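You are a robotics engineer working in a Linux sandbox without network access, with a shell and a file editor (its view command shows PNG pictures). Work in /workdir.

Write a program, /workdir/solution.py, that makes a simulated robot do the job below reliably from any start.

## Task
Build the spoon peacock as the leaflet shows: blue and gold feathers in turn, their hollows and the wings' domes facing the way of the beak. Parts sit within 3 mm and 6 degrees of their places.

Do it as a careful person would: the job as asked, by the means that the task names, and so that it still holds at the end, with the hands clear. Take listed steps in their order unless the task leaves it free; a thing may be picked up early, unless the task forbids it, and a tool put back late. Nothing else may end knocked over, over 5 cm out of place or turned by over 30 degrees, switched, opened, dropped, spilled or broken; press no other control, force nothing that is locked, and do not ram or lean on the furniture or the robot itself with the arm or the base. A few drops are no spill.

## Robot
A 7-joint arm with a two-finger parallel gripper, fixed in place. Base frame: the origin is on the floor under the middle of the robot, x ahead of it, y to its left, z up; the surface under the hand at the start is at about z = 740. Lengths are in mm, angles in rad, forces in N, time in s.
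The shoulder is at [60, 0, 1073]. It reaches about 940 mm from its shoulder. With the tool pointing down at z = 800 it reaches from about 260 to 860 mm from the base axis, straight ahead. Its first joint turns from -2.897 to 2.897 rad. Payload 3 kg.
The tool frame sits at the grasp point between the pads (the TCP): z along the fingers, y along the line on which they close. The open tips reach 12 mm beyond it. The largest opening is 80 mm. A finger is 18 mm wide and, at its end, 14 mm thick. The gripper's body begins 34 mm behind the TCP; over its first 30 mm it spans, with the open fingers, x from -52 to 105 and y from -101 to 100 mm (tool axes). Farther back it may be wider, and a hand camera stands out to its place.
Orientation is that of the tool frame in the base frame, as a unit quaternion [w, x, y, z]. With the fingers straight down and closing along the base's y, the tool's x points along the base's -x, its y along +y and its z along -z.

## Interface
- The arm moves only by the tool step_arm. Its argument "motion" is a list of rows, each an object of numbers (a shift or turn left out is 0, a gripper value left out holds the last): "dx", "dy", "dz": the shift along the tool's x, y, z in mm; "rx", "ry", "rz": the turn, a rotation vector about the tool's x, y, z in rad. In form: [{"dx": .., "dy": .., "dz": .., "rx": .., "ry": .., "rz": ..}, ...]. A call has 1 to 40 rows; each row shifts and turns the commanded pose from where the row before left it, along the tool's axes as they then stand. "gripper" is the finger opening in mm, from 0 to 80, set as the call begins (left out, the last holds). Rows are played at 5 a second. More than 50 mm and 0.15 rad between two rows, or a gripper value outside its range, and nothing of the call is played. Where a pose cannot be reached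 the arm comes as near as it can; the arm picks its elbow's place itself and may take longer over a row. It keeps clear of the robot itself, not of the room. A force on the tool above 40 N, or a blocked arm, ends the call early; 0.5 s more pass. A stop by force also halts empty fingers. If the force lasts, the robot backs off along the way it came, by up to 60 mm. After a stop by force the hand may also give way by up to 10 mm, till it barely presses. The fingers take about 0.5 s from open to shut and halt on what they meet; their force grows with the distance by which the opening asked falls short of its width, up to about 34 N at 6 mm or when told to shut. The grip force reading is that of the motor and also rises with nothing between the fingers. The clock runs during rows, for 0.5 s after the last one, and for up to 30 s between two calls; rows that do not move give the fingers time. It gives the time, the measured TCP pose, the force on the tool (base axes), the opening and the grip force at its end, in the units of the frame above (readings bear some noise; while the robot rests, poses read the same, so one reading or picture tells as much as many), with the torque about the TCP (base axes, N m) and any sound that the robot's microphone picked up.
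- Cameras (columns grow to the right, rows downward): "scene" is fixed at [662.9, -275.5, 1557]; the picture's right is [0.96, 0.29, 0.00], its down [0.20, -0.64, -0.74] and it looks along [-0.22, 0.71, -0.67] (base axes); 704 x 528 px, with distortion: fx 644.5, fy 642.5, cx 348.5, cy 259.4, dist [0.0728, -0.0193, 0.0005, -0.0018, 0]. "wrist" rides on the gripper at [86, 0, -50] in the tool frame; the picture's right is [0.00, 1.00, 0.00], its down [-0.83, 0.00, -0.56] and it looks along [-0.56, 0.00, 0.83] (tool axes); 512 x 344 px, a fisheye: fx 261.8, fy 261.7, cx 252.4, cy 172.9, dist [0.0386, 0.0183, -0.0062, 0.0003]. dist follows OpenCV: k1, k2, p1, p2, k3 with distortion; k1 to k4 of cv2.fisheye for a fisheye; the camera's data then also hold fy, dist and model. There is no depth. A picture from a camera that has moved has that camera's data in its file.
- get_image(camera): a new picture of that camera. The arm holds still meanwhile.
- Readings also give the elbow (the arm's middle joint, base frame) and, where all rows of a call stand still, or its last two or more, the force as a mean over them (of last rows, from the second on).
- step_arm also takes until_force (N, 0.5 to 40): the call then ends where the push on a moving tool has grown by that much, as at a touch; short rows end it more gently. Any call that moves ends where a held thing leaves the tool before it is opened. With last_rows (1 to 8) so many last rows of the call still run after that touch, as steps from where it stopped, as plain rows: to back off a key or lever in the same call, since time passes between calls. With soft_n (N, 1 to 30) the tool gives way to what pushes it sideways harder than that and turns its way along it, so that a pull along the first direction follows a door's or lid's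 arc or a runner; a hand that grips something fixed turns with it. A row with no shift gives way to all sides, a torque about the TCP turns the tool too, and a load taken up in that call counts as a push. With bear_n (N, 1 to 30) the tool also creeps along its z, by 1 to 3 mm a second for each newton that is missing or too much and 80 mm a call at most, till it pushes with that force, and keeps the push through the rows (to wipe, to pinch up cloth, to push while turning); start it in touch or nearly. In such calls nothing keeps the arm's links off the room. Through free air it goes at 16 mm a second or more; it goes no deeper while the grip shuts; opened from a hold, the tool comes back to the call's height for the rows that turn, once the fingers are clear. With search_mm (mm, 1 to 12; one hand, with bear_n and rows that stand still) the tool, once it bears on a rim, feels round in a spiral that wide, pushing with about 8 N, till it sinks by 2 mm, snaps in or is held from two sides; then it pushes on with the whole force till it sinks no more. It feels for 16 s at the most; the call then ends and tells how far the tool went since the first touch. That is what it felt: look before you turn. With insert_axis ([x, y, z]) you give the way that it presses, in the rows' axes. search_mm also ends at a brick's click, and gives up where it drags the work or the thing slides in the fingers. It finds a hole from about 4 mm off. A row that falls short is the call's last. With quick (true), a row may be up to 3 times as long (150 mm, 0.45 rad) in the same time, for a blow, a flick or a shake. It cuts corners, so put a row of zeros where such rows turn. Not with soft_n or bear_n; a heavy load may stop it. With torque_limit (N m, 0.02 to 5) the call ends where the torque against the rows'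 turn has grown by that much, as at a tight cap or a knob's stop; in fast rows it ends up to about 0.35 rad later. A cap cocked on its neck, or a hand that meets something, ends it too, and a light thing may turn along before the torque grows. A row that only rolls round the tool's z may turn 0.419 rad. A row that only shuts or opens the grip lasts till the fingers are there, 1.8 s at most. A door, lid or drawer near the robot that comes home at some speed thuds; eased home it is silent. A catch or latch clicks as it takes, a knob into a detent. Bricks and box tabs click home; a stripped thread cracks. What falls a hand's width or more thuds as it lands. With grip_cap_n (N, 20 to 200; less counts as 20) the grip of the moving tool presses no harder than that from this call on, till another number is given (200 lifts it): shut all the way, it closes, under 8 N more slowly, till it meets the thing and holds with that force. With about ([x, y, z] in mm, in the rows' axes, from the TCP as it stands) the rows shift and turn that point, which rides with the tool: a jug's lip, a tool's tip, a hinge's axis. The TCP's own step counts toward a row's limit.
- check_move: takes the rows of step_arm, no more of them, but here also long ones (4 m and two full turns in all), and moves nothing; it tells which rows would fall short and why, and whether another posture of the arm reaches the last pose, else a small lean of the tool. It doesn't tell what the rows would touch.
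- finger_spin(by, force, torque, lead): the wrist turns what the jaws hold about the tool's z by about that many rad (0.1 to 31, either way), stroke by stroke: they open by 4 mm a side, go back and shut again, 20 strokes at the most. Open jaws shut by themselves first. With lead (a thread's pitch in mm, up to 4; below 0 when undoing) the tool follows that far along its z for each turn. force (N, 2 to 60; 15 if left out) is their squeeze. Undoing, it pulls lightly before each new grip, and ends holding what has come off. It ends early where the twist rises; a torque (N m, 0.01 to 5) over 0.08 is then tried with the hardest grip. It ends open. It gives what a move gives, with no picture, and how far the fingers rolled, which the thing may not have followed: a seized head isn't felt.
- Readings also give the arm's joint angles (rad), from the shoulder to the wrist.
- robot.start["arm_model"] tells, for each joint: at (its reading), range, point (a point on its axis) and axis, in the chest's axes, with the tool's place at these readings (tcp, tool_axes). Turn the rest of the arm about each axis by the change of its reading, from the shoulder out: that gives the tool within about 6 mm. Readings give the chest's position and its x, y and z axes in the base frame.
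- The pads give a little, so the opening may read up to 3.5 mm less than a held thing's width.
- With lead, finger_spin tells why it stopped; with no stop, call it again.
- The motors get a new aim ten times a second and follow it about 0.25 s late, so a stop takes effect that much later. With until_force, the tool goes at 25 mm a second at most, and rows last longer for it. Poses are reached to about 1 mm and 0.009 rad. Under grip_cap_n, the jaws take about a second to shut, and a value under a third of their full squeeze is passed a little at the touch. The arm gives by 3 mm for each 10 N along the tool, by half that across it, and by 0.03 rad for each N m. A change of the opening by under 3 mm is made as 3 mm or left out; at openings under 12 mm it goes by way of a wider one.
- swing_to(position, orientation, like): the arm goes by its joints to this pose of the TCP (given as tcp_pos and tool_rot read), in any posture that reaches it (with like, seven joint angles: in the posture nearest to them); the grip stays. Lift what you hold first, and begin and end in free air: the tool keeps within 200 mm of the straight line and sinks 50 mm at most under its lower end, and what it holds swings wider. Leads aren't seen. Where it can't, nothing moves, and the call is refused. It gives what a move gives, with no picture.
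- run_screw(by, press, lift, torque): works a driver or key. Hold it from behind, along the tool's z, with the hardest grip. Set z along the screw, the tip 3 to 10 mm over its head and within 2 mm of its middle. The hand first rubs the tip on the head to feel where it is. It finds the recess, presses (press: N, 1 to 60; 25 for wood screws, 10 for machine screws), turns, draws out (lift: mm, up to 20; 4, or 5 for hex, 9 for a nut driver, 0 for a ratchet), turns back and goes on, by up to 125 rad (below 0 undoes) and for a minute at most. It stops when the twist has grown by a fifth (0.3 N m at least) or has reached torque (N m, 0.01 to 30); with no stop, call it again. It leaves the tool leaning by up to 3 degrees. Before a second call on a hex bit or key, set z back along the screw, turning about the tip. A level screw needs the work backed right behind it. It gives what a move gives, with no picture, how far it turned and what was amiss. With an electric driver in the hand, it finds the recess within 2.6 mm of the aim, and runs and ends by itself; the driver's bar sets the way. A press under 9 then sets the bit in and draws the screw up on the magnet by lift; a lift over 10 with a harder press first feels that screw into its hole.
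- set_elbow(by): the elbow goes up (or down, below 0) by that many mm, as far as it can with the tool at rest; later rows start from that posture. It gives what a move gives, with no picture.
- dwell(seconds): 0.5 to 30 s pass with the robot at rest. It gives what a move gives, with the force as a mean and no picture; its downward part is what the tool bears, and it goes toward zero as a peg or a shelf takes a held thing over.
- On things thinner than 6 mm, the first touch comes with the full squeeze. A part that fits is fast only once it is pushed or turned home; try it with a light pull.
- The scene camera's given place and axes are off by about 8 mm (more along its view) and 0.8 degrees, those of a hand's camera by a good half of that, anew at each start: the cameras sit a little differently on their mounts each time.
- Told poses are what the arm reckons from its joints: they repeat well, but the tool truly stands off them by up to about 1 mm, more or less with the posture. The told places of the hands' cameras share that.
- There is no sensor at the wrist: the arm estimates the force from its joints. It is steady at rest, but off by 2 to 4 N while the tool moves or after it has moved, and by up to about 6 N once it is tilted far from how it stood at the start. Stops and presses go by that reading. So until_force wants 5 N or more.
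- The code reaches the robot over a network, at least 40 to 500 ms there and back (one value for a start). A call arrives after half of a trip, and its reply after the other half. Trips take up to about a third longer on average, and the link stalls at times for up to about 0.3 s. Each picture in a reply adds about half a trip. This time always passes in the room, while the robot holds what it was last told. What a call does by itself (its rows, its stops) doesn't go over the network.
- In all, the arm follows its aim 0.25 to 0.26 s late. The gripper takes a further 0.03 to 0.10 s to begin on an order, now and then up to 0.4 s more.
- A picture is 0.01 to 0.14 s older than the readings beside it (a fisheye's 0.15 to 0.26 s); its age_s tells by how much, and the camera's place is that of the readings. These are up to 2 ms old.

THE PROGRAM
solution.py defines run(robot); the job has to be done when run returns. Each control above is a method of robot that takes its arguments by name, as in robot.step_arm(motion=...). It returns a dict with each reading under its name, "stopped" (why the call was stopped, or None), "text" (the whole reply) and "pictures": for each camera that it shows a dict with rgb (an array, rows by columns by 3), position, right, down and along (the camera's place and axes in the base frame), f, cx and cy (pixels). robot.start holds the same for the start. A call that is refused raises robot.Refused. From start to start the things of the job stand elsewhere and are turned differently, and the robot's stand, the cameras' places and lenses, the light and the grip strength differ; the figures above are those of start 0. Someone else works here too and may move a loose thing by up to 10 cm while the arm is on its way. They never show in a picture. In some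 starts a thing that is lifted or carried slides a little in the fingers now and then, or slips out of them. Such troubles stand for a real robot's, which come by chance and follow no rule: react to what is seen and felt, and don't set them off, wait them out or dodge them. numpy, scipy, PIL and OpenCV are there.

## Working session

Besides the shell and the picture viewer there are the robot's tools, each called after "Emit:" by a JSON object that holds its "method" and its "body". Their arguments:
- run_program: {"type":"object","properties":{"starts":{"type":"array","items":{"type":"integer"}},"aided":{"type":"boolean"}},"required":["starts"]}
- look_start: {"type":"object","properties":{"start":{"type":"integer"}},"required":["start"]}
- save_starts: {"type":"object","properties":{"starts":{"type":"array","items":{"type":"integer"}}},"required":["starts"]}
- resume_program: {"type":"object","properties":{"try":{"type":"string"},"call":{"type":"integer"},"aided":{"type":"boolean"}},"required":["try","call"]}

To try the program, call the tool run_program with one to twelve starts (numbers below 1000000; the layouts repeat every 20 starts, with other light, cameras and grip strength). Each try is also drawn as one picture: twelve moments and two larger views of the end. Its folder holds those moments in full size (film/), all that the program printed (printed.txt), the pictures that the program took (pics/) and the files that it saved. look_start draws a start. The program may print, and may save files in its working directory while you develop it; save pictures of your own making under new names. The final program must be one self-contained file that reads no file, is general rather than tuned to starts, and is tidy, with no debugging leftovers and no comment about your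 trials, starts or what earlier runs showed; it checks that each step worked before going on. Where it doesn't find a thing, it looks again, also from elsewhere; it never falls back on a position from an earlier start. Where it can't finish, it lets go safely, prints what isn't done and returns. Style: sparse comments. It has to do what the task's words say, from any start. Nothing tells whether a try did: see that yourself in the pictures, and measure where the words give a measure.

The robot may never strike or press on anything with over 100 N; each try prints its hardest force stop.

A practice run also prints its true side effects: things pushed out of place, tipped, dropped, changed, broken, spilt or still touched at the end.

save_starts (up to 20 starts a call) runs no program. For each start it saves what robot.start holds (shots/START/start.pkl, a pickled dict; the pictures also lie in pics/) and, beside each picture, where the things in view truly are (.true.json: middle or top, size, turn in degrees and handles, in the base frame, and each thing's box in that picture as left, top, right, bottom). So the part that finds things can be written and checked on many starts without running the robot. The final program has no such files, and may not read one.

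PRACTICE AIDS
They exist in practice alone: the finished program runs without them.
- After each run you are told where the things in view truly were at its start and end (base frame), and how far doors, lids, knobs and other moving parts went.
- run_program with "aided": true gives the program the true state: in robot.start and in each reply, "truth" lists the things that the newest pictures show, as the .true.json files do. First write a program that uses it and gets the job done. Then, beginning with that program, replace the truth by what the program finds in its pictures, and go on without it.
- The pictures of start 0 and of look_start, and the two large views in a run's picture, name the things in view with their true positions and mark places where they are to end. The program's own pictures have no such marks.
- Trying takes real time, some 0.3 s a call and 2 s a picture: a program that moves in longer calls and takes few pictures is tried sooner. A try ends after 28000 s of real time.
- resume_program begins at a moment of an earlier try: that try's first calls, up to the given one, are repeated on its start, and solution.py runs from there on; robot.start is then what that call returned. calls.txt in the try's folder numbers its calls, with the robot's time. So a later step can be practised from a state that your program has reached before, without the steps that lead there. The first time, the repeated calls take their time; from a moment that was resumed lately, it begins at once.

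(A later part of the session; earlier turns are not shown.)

```bash
cd /workdir && ls && wc -l src/*.py
```

```text
build.py
dev
pics
runs
shots
solution.py
src
src_029
src_030
start0
v
   114 src/a_geometry.py
   166 src/b_shapes.py
   343 src/c_arm.py
   209 src/d_eye.py
   143 src/e_survey.py
   161 src/f_parts.py
   297 src/g_job.py
   277 src/h_plan.py
   357 src/i_handle.py
  2067 total
```

```bash
cd /workdir && cat src/f_parts.py src/h_plan.py
```

```text
# ---------------------------------------------------------------- the kit

X, Y = EYE[:2, :3]

# How parts lie when they do not stand in a place.
RESTS = {
    "fan": [rx(-90), EYE], "feather": [rx(-90), rx(90)], "tube": [rx(-90), EYE], "wing": [rx(-90), rx(90)], "crest": [rx(-90)],
    "neck": [ry(87.5) @ rz(-4.6), ry(-87.5) @ rz(4.6)],
    "body": [ry(80) @ rz(16), ry(-80) @ rz(-16), EYE, ry(68) @ rz(-35), ry(-68) @ rz(35), rx(-48), rx(48), rx(-125), rx(185)],
}

# The merit from which a match is beyond doubt, where it is not 0.8.
SURE = {"neck": 0.68, "body": 0.64, "fan": 0.7, "tube": 0.88}

# Where lying parts can be pinched: the point, the closing line, the width and how far the fingers may pass the point.
PINCHES = {
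    "fan": [((0, 0, -13), X, 14.6, 6), ((0, 0, -19), X, 14.6, 6)],
    "feather": [((0, 0, 74), X, 6, 8), ((0, 0, 109), X, 28.4, 6)],
    "tube": [((0, 0, 27), X, 11.7, 5)],
    "body": [((0, -21.9, 65), X, 12.6, 5), ((24.8, 12.1, 59), Y, 6.9, 5), ((-24.8, 12.1, 59), Y, 6.9, 5),
             ((0, -21.9, 65), Y, 6.9, 5), ((0, 0, 36.2), X, 46.5, 7), ((0, 0, 36.2), Y, 69.6, 7)],
    "wing": [((0, 0, 49), X, 36.6, 6), ((0, 0, 22), X, 8, 8), ((0, 0, 12), X, 8, 8)],
    "neck": [((0, -4, 99), Y, 6.9, 5), ((0, 0, 10), Y, 2, 4), ((0, 4.3, 57), Y, 3.6, 4)],
    "crest": [((0, 0, 46), X, 27, 4), ((0, 0, 19), X, 8, 4)],
}

# Coloured spots of the parts, and the channels by which their colour is told.
GOLD, BLUE, TEAL = (1, 0, -1), (-1, 0, 1), (-1, 1, 0)
TINTS = {"fan": ((0, 0, 25), GOLD), "gold feather": ((0, 3, 112), GOLD), "blue feather": ((0, 3, 112), BLUE),
         "tube": ((0, 0, 17), GOLD), "neck": ((0, -18, 80), GOLD), "crest": ((0, 0, 48), TEAL)}

# How far beside its place a part is aimed, try after try. What goes over a pin feels all around in each try.
ASIDE = (0, 0), (0, 0), (0, 1), (0, -1), (1.3, 0), (-1.3, 0)
AROUND = (0, 0), (0, -1.4), (0, 1.4), (1.3, -0.7), (-1.3, -0.7), (1.3, 0.7), (-1.3, 0.7), (0, -2.8), (0, 2.8)


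class Place:
    """Where a part goes in along its -z: how deep, how far past home to aim, how far it is left to drop."""

    def __init__(self, owner, local, depth, push=1, drop=0):
        self.owner, self.local, self.depth, self.push, self.drop = owner, local, depth, push, drop
        self.key = owner, *local[:3, 3].round(1)

    @property
    def pose(self):
        return self.local if self.owner is None else self.owner.pose @ self.local

    def turned(self, angle):
        return Place(self.owner, self.local @ rz(angle), self.depth, self.push, self.drop)


class Grip:
    """The tool's pose on a part, the part's width there and the opening to come with. A low grip touches the ground."""

    def __init__(self, pose, width, opening, cost=0.0, low=False):
        self.pose, self.width, self.opening, self.cost, self.low = pose, width, opening, cost, low


def make_grips(kind):
    def fanned(point, yaws, leans, width, opening, liked=0, tilt=0):
        return [Grip(shift(*point) @ rx(tilt) @ hand((0, 0, 0), yaw, lean), width, opening, abs(lean - liked) / 40)
                for yaw in yaws for lean in leans]

    return {
        "plinth": fanned((0, -16, 68), (90, -90), (0,), 30, 50) + fanned((0, -16, 77), (90, -90), (0,), 30, 50)
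        + fanned((0, -16, 77), (-90,), (15, 30), 30, 50) + fanned((0, -37.9, 128), (-90,), (15, 25), 12.5, 26),
        "fan": fanned((0, 0, 30), (0, 180), (0, -15, 15, -30, -45, -58), 7.6, 24),
        "feather": fanned((0, 2.65, 116), (0, 180), (0, -15, 15, -30), 6.7, 26, tilt=1.7),
        "tube": fanned((0, 0, 33), (-90, -70, -110, -50, -130), (20, 10, 30, 45), 11.4, 24, 20),
        "body": fanned((0, -21.9, 66), (-90,), (15, 25, 5), 12.5, 26, 15),
        "wing": fanned((0, -1, 60), (-90,), (30, 40), 34.6, 41, 30) + fanned((0, -1, 62.5), (-90,), (22,), 34, 41, 30)
        + fanned((0, -3.7, 60), (0, 180), (0,), 8.5, 24),
        "neck": fanned((0, -4, 100), (-90,), (30, 20, 40), 12.5, 26, 30)
        + fanned((0, -4, 100), (-90, 90), (0,), 12.5, 26, 30),
        "crest": fanned((0, 0, 31), (0, 180), (0, -15, 15), 4.2, 16),
    }[kind]


class Part(Thing):
    """A part of the peacock. While it stands in a place, rest is how it was last known to sit there.

    While it is held, trust is by how much a fit has to be better before it is believed to have slid.
    """

    def __init__(self, name, shapes, home, seat, lean):
        self.kind = name.split()[-1]
        super().__init__(name, shapes[self.kind])
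        self.home, self.seat, self.grips = home, seat, make_grips(self.kind)
        self.tip = np.array([0, 0, self.shape.corners[:, 2].min()])
        self.tang = None if self.kind in ("fan", "tube", "body") else shapes["tang"]
        self.pivot = shift(*self.tip) @ shift(z=8)
        self.play = {"fan": 0.25, "tube": 0.4, "body": 0.7}.get(self.kind, 1.7)
        self.place = self.rest = self.goal = self.down = None
        self.unsure = self.fallen = False
        self.trust, self.picks, self.snags, self.misses, self.searched = 0.0, 0, 0, Counter(), []
        if home:
            self.stand(home, rx(lean))

    def stand(self, place, lean=EYE):
        self.place, self.parent = place, place.owner
        self.local = self.rest = place.local @ self.pivot @ lean @ inv(self.pivot)
        self.grips = make_grips(self.kind)

    def lie(self, room):
        """Notes that the part lies loose, and works out the grips that its bed allows."""
        self.rest_on(None)
        self.place, self.grips = None, make_grips(self.kind)
        if self.kind == "tube":  # Either end can be its top, and any side its front.
            lying, outward = abs(self.pose[2, 2]) < 0.9, self.pose[:3, 3] * (1, 1, 0)
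            if lying and (outward @ self.pose[:3, 2] < 0) == (self.snags % 4 < 2):
                self.pose = self.pose @ shift(z=34) @ rx(180)
            self.pose = self.pose @ rz(bearing((EYE[2, :3] if lying else -outward) @ self.pose[:3, :3]) + 90)
        for rank, (point, axis, width, depth) in enumerate(PINCHES[self.kind]):
            point, closing = apply(self.pose, point), self.pose[:3, :3] @ axis
            dome_up = width > 20 and self.pose[2, 1] * {"feather": 1, "wing": -1}.get(self.kind, 0) > 0
            if dome_up or abs(closing[2]) > 0.6:
                continue
            if width > 40:
                closing = unit(closing * (1, 1, 0))
            down = unit(closing * closing[2] - (0, 0, 1))
            beside = point + np.outer(np.linspace(-1, 1, 9), closing) * (width / 2 + 20)
            ground = room.ground(beside)
            room_below = (beside[:, 2] - np.where(ground < point[2], ground, room.table)).min() / -down[2] - 1
            corner = frame(np.c_[np.cross(closing, down), closing, down], point + down * min(depth, room_below))
            for flip, lean in itertools.product((0, 180), (0, 25, 38, 46)):
                pose = corner @ rz(flip) @ ry(lean) @ shift(9.5 * np.sign(lean), 0, -12)
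                x, y, z = apply(inv(pose) @ self.pose, self.shape.points).T
                y = y[(np.abs(x) < 9.5) & (np.abs(y) < width / 2 + 8) & (z < 13.5)]
                if len(y) and min(width - 3, 0.88 * width) < np.ptp(y) < width + 1:
                    pose, opening = pose @ shift(y=(y.min() + y.max()) / 2), min(width + 13, 79)
                    if room.clearance([pose], opening, apply(self.pose, self.shape.skin))[0] > 0.3:
                        self.grips.append(Grip(inv(self.pose) @ pose, np.ptp(y), opening, rank / 2, room_below < depth - 1.5))

    def offset(self, place):
        """Where the part is, as a twist from its home in that place."""
        return untwist(inv(place.pose @ self.pivot) @ self.pose @ self.pivot)


def make_parts(shapes, block, rack, plinth):
    """The parts in the leaflet's order."""
    def part(name, home, seat, lean=0.0):
        parts.append(Part(name, shapes, home, seat, lean))
        return parts[-1]

    parts = []
    fan = part("fan", Place(block, shift(45, 70, 50), 28, 1, 17), Place(plinth, shift(0, 38, 68), 28, 12))
    for colour, y, slots in (("gold", -40, zip((-50, 0, 50), (-36, 0, 36))),
                             ("blue", 40, zip((-75, -25, 25, 75), (-54, -18, 18, 54)))):
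        for x, angle in slots:
            part(f"{colour} feather", Place(rack, shift(x, y, 4), 16), Place(fan, ry(angle) @ shift(z=34), 20), -3.15)
    for x, side in ((20, -1), (70, 1)):
        part("tube", Place(block, shift(x, 5, 20), 1), Place(plinth, shift(12 * side, -16, 28), 52, 0, 36))
    body = part("body", Place(block, shift(-65, 50, 20), 10), Place(plinth, shift(0, -16, 62), 18, 3))
    for x, side in ((-20, 1), (-75, -1)):
        part("wing", Place(block, shift(x, -70, 4), 16),
             Place(body, shift(28.3 * side, 12.1, 62.5) @ ry(45 * side) @ shift(z=-17), 17), 2.5)
    neck = part("neck", None, Place(body, shift(0, -21.9, 53), 17, 3))
    part("crest", Place(block, shift(30, -70, 4), 16), Place(neck, shift(0, -4, 88.5), 13.5, 2), 1.5)
    return parts

    # ------------------------------------------------------------ planning

    def rate(self, thing, pose, lift, grips):
        """How well each grip suits the thing at this pose, from which it leaves by lift; 0 if not at all."""
        goals = np.array([[pose @ g.pose, pose @ g.pose @ shift(z=-45), shift(*lift) @ pose @ g.pose] for g in grips])
        cloud = self.room.cloud(self.group(thing))
        distances = np.linalg.norm((cloud - apply(pose, thing.shape.middle))[:, :2], axis=1)
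        near, cloud, merits = cloud[distances < 270 + np.hypot(*lift[:2])], cloud[distances < 480], np.zeros(len(grips))
        gaps = [self.room.clearance(poses, g.opening, near).min() for poses, g in zip(goals, grips)]
        clear = np.flatnonzero(np.array(gaps) > 0.3)
        if len(clear):
            q, room = self.arm.chain.postures(goals[clear].reshape(-1, 4, 4))
            balls = self.arm.chain.balls(q[::3])
            whole = np.ptp(q[:, 6].reshape(-1, 3), axis=1) < 1.5
            for k, spare, arm in zip(clear, room.reshape(-1, 3).min(1) * whole, balls):
                if spare > 0.08 and self.room.clearance(goals[k, :1], grips[k].opening, cloud, arm[None])[0] > 0.3:
                    merits[k] = min(spare / 0.5, 1) * (0.5 + min(gaps[k] / 16, 0.5)) / (1 + 0.5 * grips[k].cost)
        return merits

    def rate_at(self, part, place=None):
        """Ratings of the part's grips where it is, or at a place; to put it in, its tip has to be in sight."""
        pose = part.pose if place is None else place.pose @ shift(z=place.drop)
        sights = np.array([unit(apply(inv(grip.pose @ self.eye.mount), part.tip)) for grip in part.grips])
        steady = np.array([grip.pose[2, 2] < 0.1 and grip.width > 4 for grip in part.grips])
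        fit = steady & (np.abs(sights[:, 1]) < 0.54) | (place is None or not place.depth)
        place = place or part.place
        lift = (place.pose @ shift(z=place.depth + 26) - pose)[:3, 3] if place and place.depth else (0, 0, 25)
        merits = np.zeros(len(fit))
        if fit.any():
            merits[fit] = self.rate(part, pose, lift, list(itertools.compress(part.grips, fit)))
        return merits

    def free_spots(self, skip, reach):
        """Points among the things on the table that have nothing within reach."""
        spots = np.mgrid[-400:401:20, -500:501:20].reshape(2, -1).T + self.plinth.pose[:2, 3]
        gaps = cKDTree(self.room.cloud(skip)[:, :2]).query(spots)[0]
        return spots[(self.room.outside(spots) < -20) & (gaps > reach)]

    def plan(self, part, failures=0):
        """The grip and the next place for a part: its seat, else a perch or a bed from which it gets there.

        After a slide or misses, other places are preferred. Returns None if no grip suits.
        """
        held = self.arm.held is part
        here = np.eye(len(part.grips))[-1] if held else self.rate_at(part)
        here *= self.random.uniform(0.4, 1, len(here)) ** min(failures + part.picks // 3, 3)
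        direct = self.rate_at(part, part.seat)

        def option(merits, place):
            tried = held and place.key == part.goal.key
            doubtful = not part.trust and place is part.seat and part.kind not in ("fan", "body")
            shunned = held and (doubtful or tried and failures % 3 == 2)
            return here * merits * (0.001 if shunned else 1 + tried), place

        options, rated, onward = [option(direct, part.seat)], [], np.sqrt(direct)
        for places in (self.perches, self.beds, lambda part: []):
            if max(merits.max() for merits, _ in options) < 0.08 * here.max():
                rated += [(self.rate_at(part, place), place) for place in places(part)]
                worths = [0.7 * (np.sqrt(merits) * onward).max() + 0.01 * (place.pose[2, 2] > part.pose[2, 2] + 0.3)
                          for merits, place in rated]
                for (merits, place), worth in zip(rated, worths):
                    onward = np.maximum(onward, worth * np.sqrt(merits))
                    options.append(option(worth * merits, place))
        merits, place = max(options, key=lambda option: option[0].max())
        return (part.grips[merits.argmax()], place) if merits.any() else None

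    def perches(self, part):
        """Free places in the holders where the part can stand; for a tube or the fan also the seat, turned."""
        if not part.tang:
            seats = {"fan": [Place(self.plinth, part.seat.local, 28, 4, 21)], "tube": [part.seat], "body": []}[part.kind]
            return [place.turned(angle) for place in [part.home] + seats for angle in range(0, 360, 45 if part.kind == "tube" else 180)]
        slots = [(self.block, 80, -70)] + [(p.home.owner, *p.home.local[:2, 3]) for p in self.parts if p.home and p.tang]
        places = [Place(owner, shift(x, y, 4) @ rz(angle), 16, 1, 8 if part.kind == "wing" else 4)
                  for owner, x, y in slots for angle in (0, 180)]
        taken = [p.pose[:3, 3] for p in self.parts if p is not part]
        return [place for place in places if np.linalg.norm(taken - place.pose[:3, 3], axis=1).min() > 15]

    def beds(self, part):
        """Places on the boards and the table where the part could rest: as it does now, or more upright."""
        if part.place:
            return []
        spots = self.free_spots([part], 35)
        spots = spots[np.argsort(np.abs(np.linalg.norm(spots, axis=1) - 560))]
        chosen = [self.rack.pose[:2, 3], apply(self.block.pose, (0, -33, 0))[:2], apply(self.block.pose, (-15, 35, 0))[:2]]
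        for spot in spots:
            if len(chosen) < 10 and np.linalg.norm(chosen - spot, axis=1).min() > 55:
                chosen.append(spot)
        up = -part.local[2, :3] if self.arm.held is part else part.pose[2, :3]
        nearest = max(RESTS[part.kind], key=lambda rest: rest[2, :3] @ up)
        rests = [nearest if nearest[2, :3] @ up > 0.55 else EYE]
        rests += [rest for rest in RESTS[part.kind] if rest[2, 2] > rests[0][2, 2] + 0.3 and rest[2, :3] @ rests[0][2, :3] > -0.1]
        cloud, places = cKDTree(self.room.cloud([part])), []
        for rest, spot, angle in itertools.product(rests, chosen, np.arange(0, 360, 45) + bearing(self.block.pose[:, 0])):
            points = apply(rest, part.shape.skin)
            rest = shift(*-(points.min(0) + points.max(0))[:2] / 2, 3 - points[:, 2].min()) @ rest
            pose = shift(*spot, self.room.ground(np.array([[*spot, 0]]))[0]) @ rz(angle) @ rest
            points = apply(pose, part.shape.skin)
            if np.ptp(self.room.ground(points)) == 0 and cloud.query(points + (0, 0, 10))[0].min() > 10:
                places.append(Place(None, pose, 0))
        return places

    def ease(self, part):
        return np.sort(self.rate_at(part))[-3:].mean()

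    def touches(self, part, ends):
        """Poses in which the shut fingers bear on a lying part, so far from its middle toward its ends."""
        points, grips = apply(part.pose, part.shape.skin), []
        for end in ends:
            near = apply(part.pose, part.shape.middle + (0, 0, end * np.ptp(part.shape.corners[:, 2])))
            heights = points[:, 2] - 0.4 * np.linalg.norm(points - near, axis=1)
            spot = np.r_[points[heights > heights.max() - 2.5, :2].mean(0), points[heights.argmax(), 2]]
            for yaw, lean in itertools.product(np.arange(0, 360, 20) + self.random.uniform(0, 20), (0, -25, -45, -60, 15)):
                pose = hand(spot, yaw, lean) @ shift(9.5 * np.sign(lean), 0, -12)
                grips.append(Grip(inv(part.pose) @ pose, 0, 0, abs(lean) / 40 + 6 * abs(end)))
        return grips

    def raking(self, part):
        """A pose in which the shut fingers bear on a lying part, and a move that draws it into the open."""
        start, points, grips = part.pose, apply(part.pose, part.shape.skin), self.touches(part, (0, -0.35, 0.35))
        grips = ranked(grips, self.rate(part, start, (0, 0, 8), grips), 16)
        cloud = self.room.cloud([part])
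        cloud = cKDTree(cloud[cloud[:, 2] > points[:, 2].min() + 3])
        options, middle = [], points.mean(0)
        for distance, angle in itertools.product((35, 70, 120), np.arange(0, 360, 30) + self.random.uniform(0, 30)):
            move = rz(angle)[:3, 0] * distance
            if grips and self.room.outside(middle + move) < max(self.room.outside(middle) - 10, 0):
                merits = self.rate(part, start, move, grips) * self.rate(part, start, move / 2, grips)
                if merits.any():
                    gap = cloud.query(points + np.linspace(0.3, 1, 12)[:, None, None] * move)[0].min()
                    part.pose = self.room.settled(part.shape, shift(*move) @ start, 10)
                    part.lie(self.room)
                    merit = (self.ease(part) + distance / 4000) * np.clip(gap / 8, 0.1, 1) ** 2 * merits.max() ** 0.2
                    options.append((merit, start @ grips[merits.argmax()].pose, move))
        part.pose = start
        part.lie(self.room)
        if not options:
            raise Trouble(f"the {part.name} lies out of the hand's reach")
        return max(options, key=lambda option: option[0])[1:]

    def foresee(self, part, margin=0):
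        """Ratings of the part's grips where it waits and at its seat, once the parts before it are in.

        The first also hold if the plinth should creep nearer or aside by the margin.
        """
        earlier, start = self.parts[:self.parts.index(part)], self.plinth.pose
        states = [(thing, thing.parent, thing.local) for thing in earlier + [self.plinth]]
        for other in earlier:
            other.parent, other.local = other.seat.owner, other.seat.local
        here, there = self.rate_at(part), self.rate_at(part, part.seat)
        for angle in (-60, 60):
            if here.any() and there.any():
                self.plinth.pose = shift(*apply(rz(angle), margin * unit((part.pose - start)[:3, 3] * (1, 1, 0)))) @ start
                here = np.minimum(here, self.rate_at(part))
        for thing, parent, local in states:
            thing.parent, thing.local = parent, local
        return here, there

    def suits(self, part, least, margin, ease):
        if not part.place and self.ease(part) < min(least, ease):
            return False
        here, there = self.foresee(part, margin)
        if part.place:
            return (here * there).max() > least or min(here.max(), there.max()) > 2 * least
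        return there.max() > least

    def order_feathers(self):
        """Those nearest the plinth go first, and the seats that would overhang the rack are filled last."""
        toward = unit((self.rack.pose - self.plinth.pose)[:3, 3])
        for first, last in ((1, 4), (4, 8)):
            run = slice(first + sum(p.place is p.seat for p in self.parts[first:last]), last)
            self.parts[first:last] = sorted(self.parts[first:last], key=lambda p: (
                p.place is not p.seat, p.place is not None, np.linalg.norm((p.pose - self.plinth.pose)[:2, 3])))
            seats = sorted((p.seat for p in self.parts[run]),
                           key=lambda seat: 3 * abs(seat.local[0, 2]) + 0.5 * self.plinth.pose[:3, :3] @ seat.local[:3, 2] @ toward)
            for part, seat in zip(self.parts[run], seats):
                part.seat = seat

    def plinth_grips(self):
        """By its pins, above any tubes, or else by the body; with what is on it out of the hand's way."""
        plinth, load = self.plinth, self.group(self.plinth)[1:]
        tubes = any(part.kind == "tube" for part in load)
        grips = make_grips("plinth")[6:] if self.body in load else make_grips("plinth")[2 * tubes:6]
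        cloud = self.room.cloud([t for t in self.room.things if t not in load])
        grips = [g for g in grips if self.room.clearance(plinth.pose @ g.pose @ [EYE, shift(z=-45)], g.opening, cloud).min() > 1]
        return ranked(grips, self.rate(plinth, plinth.pose, (0, 0, 50), grips))

    def plinth_way(self, goal, grips):
        """A grip and poses that take the plinth to the goal, just above the table."""
        plinth, start = self.plinth, self.plinth.pose
        cloud = self.room.cloud(self.group(plinth))
        cloud = cloud[np.linalg.norm(cloud - start[:3, 3], axis=1) < 450]
        low, tree = cloud[cloud[:, 2] < TABLE + 45], cKDTree(cloud)
        top = np.vstack([apply(inv(start) @ t.pose, t.shape.skin[::4]) for t in self.group(plinth)[1:]] + [(0, 38, 68)])
        ends = shift(*(goal - start)[:3, 3]) @ start, shift(*(start - goal)[:3, 3]) @ goal
        for via in (goal,) + ends:
            way = [start] + line(start, via, 8, 4) + line(via, goal, 8, 4)
            gaps = [min(np.linalg.norm(np.maximum(np.abs(apply(inv(pose), low)[:, :2]) - (70, 55), 0), axis=1).min(),
                        tree.query(apply(pose, top), distance_upper_bound=40)[0].min() - 8) for pose in way]
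            if min(gaps) < min(6, gaps[0] - 0.3) or gaps[-1] < 10:
                continue
            for grip in grips:
                poses = np.array(way[::3] + [goal]) @ grip.pose
                poses = np.vstack([poses, poses[-1:] @ shift(z=-45)])
                q, room = self.arm.chain.postures(poses)
                if (room.min() > 0.06 and np.abs(np.diff(q[:, 6])).max() < 1
                        and self.room.clearance(poses, grip.opening, cloud).min() > 5):
                    return grip, way

    def sites(self, angles):
        """Poses for the plinth, turned by the angles from facing the robot; the handiest first."""
        start, options = self.plinth.pose, []
        for spot, angle in itertools.product([start[:2, 3], *self.free_spots(self.group(self.plinth), 66)], angles):
            cost = np.linalg.norm(spot - start[:2, 3]) + abs(angle + 3) + 2 * max(0, abs(np.linalg.norm(spot) - 620) - 70)
            options.append((cost, shift(*spot, start[2, 3]) @ rz(bearing(spot) - 90 + angle)))
        return [goal for _, goal in sorted(options, key=lambda option: option[0])]

    def plinth_aside(self, part):
        """A grip and a way to where the plinth lets the hand get on with a lying part; None if that does not help."""
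        def merit(pose):
            plinth.pose = pose
            merits = self.rate_at(part)
            if part.kind == "fan" and merits.any():
                merits *= np.max([self.rate_at(part, place) for place in self.perches(part)], axis=0)
            merits = np.r_[merits, 0.15 * self.rate(part, part.pose, (0, 0, 8), touches)]
            plinth.pose = start
            return np.sort(merits)[-2:].mean()

        plinth, start, grips, touches = self.plinth, self.plinth.pose, self.plinth_grips(), self.touches(part, [0])[::2]
        upon = (np.abs(apply(inv(start) @ part.pose, part.shape.middle)[:2]) < (70, 55)).all()
        part.rest_on(plinth if upon else None)
        enough = 1.5 * merit(start) + 0.03
        if grips and (upon or part.kind == "fan" or merit(raised(start, -1000)) > enough):
            sites = self.sites((-8, 8, -35, 35, -70, 70))
            ways = (self.plinth_way(goal, grips) for goal in sites[:100] + sites[100:1500:7] if merit(goal) > enough)
            return next(filter(None, ways), None)

    def plinth_plan(self):
        """A grip and a way to where the plinth faces the robot with room for the hand; None if it is there."""
        plinth, start, grips = self.plinth, self.plinth.pose, self.plinth_grips()
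        options = [start] if unit(start[:2, 1]) @ unit(start[:2, 3]) > 0.8 else []
        options += self.sites((-8, 8, -24, 24))[:240] if grips else []
        checks, ways = [part for part in self.parts[::-1] if not self.seated(part)], {}
        plinth.pose = raised(start, -1000)
        eases = {part: 0.6 * self.ease(part) * (lowest(part.shape, part.pose) < TABLE + 24) for part in checks}
        plinth.pose = start
        levels = ((0.22, 25), (0.1, 15), (0.03, 6))[len(self.group(plinth)) > 1:]
        for demands, (k, goal) in itertools.product(levels, enumerate(options)):
            if k not in ways:
                ways[k] = None if goal is start else self.plinth_way(goal, grips)
            if ways[k] or goal is start:
                plinth.pose = goal
                self.order_feathers()
                hindrance = next((part for part in checks if not self.suits(part, *demands, eases[part])), None)
                plinth.pose = start
                if hindrance is None:
                    return ways[k]
                checks.sort(key=lambda part: part is not hindrance)
        raise Trouble("there is no room for the peacock")

    def access(self, part):
        """How well a lying part can be gripped when its turn comes, by its best few grips."""
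        return np.sort(self.foresee(part, 20)[0])[-4:].mean()

    def parking(self, part):
        """A grip, and beds where the part can still be reached when its turn comes."""
        start, here, beds = part.pose, self.rate_at(part), self.beds(part)
        merits = np.array([here * self.rate_at(part, bed) for bed in beds])
        if not merits.any():
            raise Trouble(f"there is no place to lay the {part.name} aside")
        for row, bed in zip(merits, beds):
            if row.any():
                part.pose = raised(bed.pose, -3)
                row *= self.access(part) ** 2 + 0.02 * self.rate_at(part).mean()
                part.pose = start
        best = merits.max(0).argmax()
        return part.grips[best], ranked(beds, merits[:, best])
```

```bash
cd /workdir && cat src/i_handle.py
```

```text
    # ------------------------------------------------------------ handling

    def righted(self, thing, grip):
        """The pose that the jaws give a part with play: it keeps only its turn about their line."""
        if not isinstance(thing, Part) or not thing.place:
            return thing.pose
        offset, closing = thing.offset(thing.place), grip.pose[:3, 1]
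        offset[3:] = closing * (closing @ offset[3:])
        return thing.place.pose @ thing.pivot @ twist(offset) @ inv(thing.pivot)

    def take(self, thing, grip):
        """Looks from above, looks again from close, and closes the fingers on the thing."""
        arm = self.arm

        def before(distance):
            return self.righted(thing, grip) @ grip.pose @ shift(z=-distance)

        top = max(apply(t.pose, t.shape.corners)[:, 2].max() for t in self.group(thing.stack()[0]))
        if abs(arm.opening - grip.opening) > 2.5:
            arm.grip(grip.opening)
        above = [raised(before(30), max(15, top + 35 - before(30)[2, 3])), raised(before(30), 15)]
        grip.cost += 3  # Should this fail, another grip is preferred.
        arm.reach([*self.usable(above, 8, 0.05), before(45)])
        pictures = [self.eye.look()]
        self.refit(pictures, thing)
        if arm.go(before(30), step=15, until_force=10):
            pictures.append(self.eye.look())
            self.refit(pictures, thing)
            if arm.creep([raised(before(distance), 2 * grip.low) for distance in (10, 0)], tolerance=0.7):
                if grip.low:
                    arm.go(raised(arm.aim, -9), step=1, until_force=8)
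                    arm.go(arm.pose)
                thing.pose = self.righted(thing, grip)
                if arm.seize(thing, grip.width):
                    thing.local = twist(untwist(thing.local @ grip.pose) * (1, 0, 1, 0, 1, 0)) @ inv(grip.pose)
                    return
                arm.grip(grip.opening)
        arm.go(arm.aim @ shift(z=-40), step=15)
        raise self.lose(thing, "did not get between the fingers")

    def pick(self, part, grip):
        """Takes the part and draws it out of its place; lets go again if the holder does not stay behind."""
        arm, place = self.arm, part.place
        self.take(part, grip)
        start, part.place, part.unsure, part.trust = arm.aim, None, place is None, 0.05
        part.grips.append(Grip(inv(part.local), grip.width, grip.opening))
        part.down, part.picks = -arm.pose[2, :3], part.picks + 1
        way = place.pose[:3, 2] if place else EYE[2, :3]
        lift = place.depth if place else 0
        arm.play([shift(*way * height) @ start for height in [*np.arange(4, lift + 8, 4), lift + 15] + [lift + 26] * 2])
        try:
            if place:
                self.refit([self.eye.look()], place.owner)
        except Moved:
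            arm.go(start, step=4, until_force=10)
            self.let_go(part, place)
            raise

    def let_go(self, part, place):
        self.arm.go(self.arm.pose)
        self.arm.release(part.grips[-1].opening, place.owner)
        if place.depth:
            part.stand(part.seat if place.key == part.seat.key else place)
        else:
            part.pose = self.room.settled(part.shape, part.pose, 10)
            part.lie(self.room)
        self.arm.go(self.arm.aim @ shift(z=-45), step=15)

    def lay(self, part, beds):
        goals = [bed.pose @ inv(part.local) for bed in beds]
        index = self.arm.reach([raised(goal, 25) for goal in goals])
        self.arm.go(raised(goals[index], -3.5), step=5, until_force=8)
        self.let_go(part, beds[index])
        self.forget(part)

    def rake(self, part):
        arm = self.arm
        pose, move = self.raking(part)
        arm.grip(0)
        arm.travel(pose @ shift(z=-30))
        arm.go(raised(pose, 7), step=10, until_force=10)
        arm.go(raised(pose, -7), step=1.5, until_force=8)
        arm.go(raised(arm.pose, -2.5))
        start = arm.aim
        arm.go(shift(*move) @ start, step=5, until_force=14)
        part.pose = shift(*(arm.pose - start)[:2, 3]) @ part.pose
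        self.forget(part)
        arm.go(raised(arm.pose, 6), raised(arm.pose, 6) @ shift(z=-30), step=10)

    def fit_held(self, picture, part, swing):
        """Fits the part in the fingers, also as if it had slid downward. Returns how far its tip is from where it was."""
        start, results = part.local, []
        down = unit((part.down - self.arm.pose[2, :3]) * (1, 0, 1))
        for slide in (0, 2, 6, 10, 14, 18):
            part.local = shift(*down * slide) @ start
            spread = (0.7, 0.9, 2.5, 2, 1.5 * swing, 0.9) if slide else (0.4, 0.5, 0.4, 1.2, swing, 0.7)
            pivot = inv(part.local) @ ry(np.degrees(np.arctan2(down[0], down[2])))
            score = self.eye.fit([picture], {part: (spread, pivot)})[0]
            results.append((score - part.trust * np.sign(slide), part.local))
        part.local = max(results, key=lambda result: result[0])[1]
        return np.linalg.norm(apply(part.local, part.tip) - apply(start, part.tip))

    def inspect(self, part):
        """Measures how the part sits in the fingers, with the white leaflet behind it where that is in reach."""
        arm, sheet = self.arm, self.leaflet.pose
        tip = apply(part.local, part.tip)
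        options = []
        for x, height, lean, distance in itertools.product((-130, -60, 0, 60, 130), (70, 130), range(0, 61, 15), (60, 110, 170)):
            tool = sheet @ hand((0, 0, 0), -90, lean)
            sight = tool[:3, :3] @ unit(tip - self.eye.mount[:3, 3])
            spot = apply(sheet, (x, height / np.tan(np.radians(60)), height))
            tool = shift(*(spot - distance * sight - apply(tool, tip))) @ tool
            if sight[2] < -0.15:
                hang = 250 * (1 - (tool @ part.local)[2, 2])
                options.append((distance + hang + abs(x) / 3 + np.linalg.norm((tool - arm.pose)[:3, 3]) / 4, tool))
        poses = [tool for _, tool in sorted(options, key=lambda option: option[0])]
        steps = [shift(*sheet[:3, :3] @ step) for step in ((0, 0, 0), (13, 0, 17), (-13, 0, 32))]
        pose = next((pose for pose in self.usable(poses, 26) if len(list(self.usable(steps @ pose, 15))) == 3), None)
        if pose is not None:
            arm.travel(pose)
        pictures = [self.eye.look()]
        for step in steps[1:] * (pose is not None):
            arm.go(step @ pose)
            pictures.append(self.eye.look())
        # The print moves from picture to picture and the part does not, so the brightest of them wipes the print out.
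        blank = Picture({**pictures[0].lens, "rgb": np.max([p.rgb for p in pictures], axis=0)}, arm.pose, arm.opening)
        if self.fit_held(blank, part, 1.3) > 3:
            self.eye.fit([blank], {part: self.slack(part)})
        if part.tang:
            shape, part.shape = part.shape, part.tang
            self.eye.fit([blank], {part: ((0, 0, 0, 0.3, 1.5, 0), inv(part.local))})
            part.shape = shape
        part.grips[-1].pose, arm.width, part.unsure = inv(part.local), arm.opening, False

    def insert(self, part, place, failures):
        """Brings the part over its place by eye and pushes it in.

        The camera is poor at telling how far off the tip is. The height at which a miss is stopped tells that.
        """
        arm, measured = self.arm, part.local
        sight = unit(apply(measured, part.tip) - self.eye.mount[:3, 3])
        steepness = -sight @ measured[:3, 2]

        def over(height):
            return place.pose @ shift(z=height) @ inv(part.local)

        arm.travel(over(place.depth + 28))
        pictures = [self.eye.look()]
        self.refit(pictures, place.owner)
        slid = abs(arm.opening - arm.width) > 0.35 or not failures and self.fit_held(pictures[0], part, 0.6) > 4
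        part.local, part.unsure = measured, True
        if slid:
            part.trust = 0
            raise Trouble(f"the {part.name} seems to have slid in the fingers")
        tries = AROUND if part.kind in ("tube", "body") else [ASIDE[part.misses[place.key] % len(ASIDE)]]
        if arm.go(over(place.depth + 11), step=5 if part.trust else 2, until_force=10):
            self.refit(pictures + [self.eye.look()], place.owner)
            for aside in tries:
                part.local = shift(*measured[:3, :2] @ aside) @ measured
                free = arm.creep([over(place.depth + gap) for gap in (5.5, 1.5)], apply(part.local, part.tip))
                if free:
                    self.push(part, place)
                if part.offset(place)[2] < max(place.drop + 2.5, place.depth - 5.5):
                    return self.let_go(part, place)
                if not free or aside is tries[-1]:
                    break
                arm.go(raised(arm.pose, 6), step=3)
        error = part.offset(place)[2] - place.depth
        if part.tang and place is part.seat:
            error = max(error, 0)
        part.local = shift(*error * (sight / steepness if steepness > 0.5 else -measured[:3, 2])) @ measured
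        part.trust = 0.12
        part.misses[place.key] += 1
        self.withdraw(part, place)
        raise Trouble(f"the {part.name} did not go in")

    def push(self, part, place):
        """Pushes the held part in by stages, and watches whether the place gives way."""
        arm, height = self.arm, part.offset(place)[2]
        for stage in range(3):
            entering = height > place.depth - 2.5
            goal = place.depth - 5.5 - place.push / 2 if entering else place.drop - place.push
            arm.go(shift(*place.pose[:3, 2] * (goal - height)) @ arm.aim, step=1.2 if entering else 3,
                   until_force=8 + 2 * place.push)
            try:
                self.refit([self.eye.look()], place.owner, 1.5)
            except Moved:
                self.withdraw(part, place)
                raise
            height = part.offset(place)[2]
            if not place.drop + 1.5 < height < place.depth - 2.5:
                break

    def withdraw(self, part, place):
        rise = max(10, place.depth + 26 - part.offset(place)[2])
        self.arm.go(shift(*place.pose[:3, 2] * rise) @ self.arm.aim, step=6)

    def press(self, part):
        """Takes a part that stands too high in its seat and pushes it home."""
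        grip = part.grips[(self.rate_at(part) * self.rate_at(part, part.seat)).argmax()]
        self.take(part, grip)
        part.grips.append(grip)
        self.push(part, Place(part.seat.owner, part.seat.local, part.seat.depth + 20, part.seat.push + 1))
        self.let_go(part, part.seat)

    def set_plinth(self):
        """Brings the plinth to where the hand has room for all that is left to do."""
        self.site = self.plinth.pose
        plan = self.plinth_plan()
        if plan is None:
            return self.study(self.plinth)
        self.site = plan[1][-1]
        self.move_plinth(*plan)

    def move_plinth(self, grip, way):
        arm, plinth = self.arm, self.plinth
        lift = 0 if self.body.rides(plinth) else 7
        self.take(plinth, grip)
        poses = [raised(pose, lift) @ grip.pose for pose in way]
        there, steps = False, poses[::2 if lift else 1] + poses[-1:] * 2
        with suppress(Slipped):
            arm.go(poses[0], step=3)
            there = all(arm.play(steps[k:k + 5]) for k in range(0, len(steps), 5))
        with suppress(Slipped):
            arm.go(raised(arm.aim, poses[0][2, 3] - lift - arm.aim[2, 3]), step=2, until_force=20)
        arm.release(grip.opening, None)
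        plinth.pose = shift(*plinth.pose[:2, 3], way[0][2, 3]) @ rz(bearing(plinth.pose[:, 0]))
        arm.go(arm.aim @ shift(z=-50))
        self.study(plinth)
        if not there:
            raise Trouble("the plinth did not get to its place")

    # ------------------------------------------------------------ the steps

    def park(self, part):
        """Lays a loose part aside if the tail would grow over it."""
        if self.access(part) < 0.3:
            grip, beds = self.parking(part)
            self.pick(part, grip)
            self.lay(part, beds)

    def make_room(self, part):
        """Moves the plinth out of the hand's way or, where that does not help, draws a lying part into the open."""
        if part.place:
            return self.set_plinth()
        part.snags += 1
        plan = part.snags % 2 and self.plinth_aside(part)
        if plan:
            self.move_plinth(*plan)
            self.forget(part)
        else:
            self.rake(part)

    def seated(self, part):
        return part in self.room.things and part.place is part.seat and part.offset(part.seat)[2] < 2

    def advance(self, part, failures):
        """Takes the part one place further."""
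        if part.place is part.seat:
            self.press(part)
        else:
            if self.arm.held is not part:
                plan = self.plan(part, failures)
                if plan is None or not part.place and failures % 4 == 3:
                    return self.make_room(part)
                part.goal, failures = plan[1], 0
                self.pick(part, plan[0])
            unsure = part.unsure and part.goal.depth
            if unsure:
                self.inspect(part)
            if unsure or failures:
                part.goal = (self.plan(part, failures) or (None, part.goal))[1]
            if not part.goal.depth:
                return self.lay(part, [part.goal])
            self.insert(part, part.goal, failures)
        if self.study(part) < 0.3:
            raise self.lose(part, "is not where it was put")

    def look_over(self):
        """Looks whether all that can come loose is still in its seat."""
        pictures = self.look_at(apply(self.plinth.pose, (0, 0, 130)), 260, ((-45, 15), (0, 30), (45, 15)))
        self.refit(pictures, self.plinth)
        for part in self.parts:
            if part.kind not in ("fan", "tube") and self.refit(pictures, part) < 0.3 and self.study(part) < 0.3:
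                raise self.lose(part, "has left its seat")

    def unload(self):
        """Sets down what the hand holds."""
        arm, part = self.arm, self.arm.held
        beds = self.beds(part) if isinstance(part, Part) else []
        with suppress(NoWay):
            return self.lay(part, ranked(beds, [self.rate_at(part, bed)[-1] for bed in beds]))
        arm.go(raised(arm.aim, TABLE - 3 - lowest(part.shape, part.pose)), step=5, until_force=8)
        arm.release(min(arm.opening + 14, 80), None)
        self.forget(part)
        arm.go(arm.aim @ shift(z=-45), step=15)

    def attempt(self, step, *arguments, ready=False):
        """Runs a step, unless ready only once everything has been found; returns whether it worked."""
        try:
            if not ready:
                self.take_stock()
            step(*arguments)
            return True
        except Slipped as slip:
            print(slip)
            if self.arm.held:
                self.attempt(self.unload, ready=True)
            else:
                self.forget(slip.thing)
        except (Trouble, ValueError) as trouble:
            print(trouble)
            self.stale |= isinstance(trouble, Moved)
        return False

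    def build(self):
        if not any(self.attempt(self.set_plinth) for _ in range(6)):
            return
        for _ in range(3):
            self.attempt(self.park, self.neck)
            if self.arm.held:
                self.attempt(self.unload, ready=True)
        tries, failures = Counter(), 0
        while max(tries.values(), default=0) < 30 and self.losses < 5:
            part, held = next((p for p in self.parts if not self.seated(p)), None), self.arm.held
            tries[part] += 1
            if held not in (None, part):
                self.attempt(self.unload, ready=True)
            elif self.stale:
                self.attempt(self.take_stock)
            elif part and part.place and not held and np.linalg.norm((self.plinth.pose - self.site)[:2] * (100, 100, 0, 1)) > 30:
                self.attempt(self.set_plinth)
            elif part:
                worked = self.attempt(self.advance, part, failures)
                failures = 0 if worked else 1 if self.arm.held is not held else failures + 1
            elif self.attempt(self.look_over):
                return

    def finish(self):
        """Empties the hand, draws it back and tells what is not done."""
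        for _ in range(3):
            if self.arm.held:
                self.attempt(self.unload, ready=True)
        self.attempt(self.arm.travel, rz(bearing(self.finder.centre)) @ hand((430, 0, TABLE + 380), 180), ready=True)
        missing = [part.name for part in self.parts if not self.seated(part)]
        print("Not in place: " + ", ".join(missing) if missing else "The peacock is built.")


def run(robot):
    job = Job(robot)
    try:
        job.build()
    except robot.Refused as refusal:
        print("a call was refused:", refusal)
    finally:
        job.finish()
```

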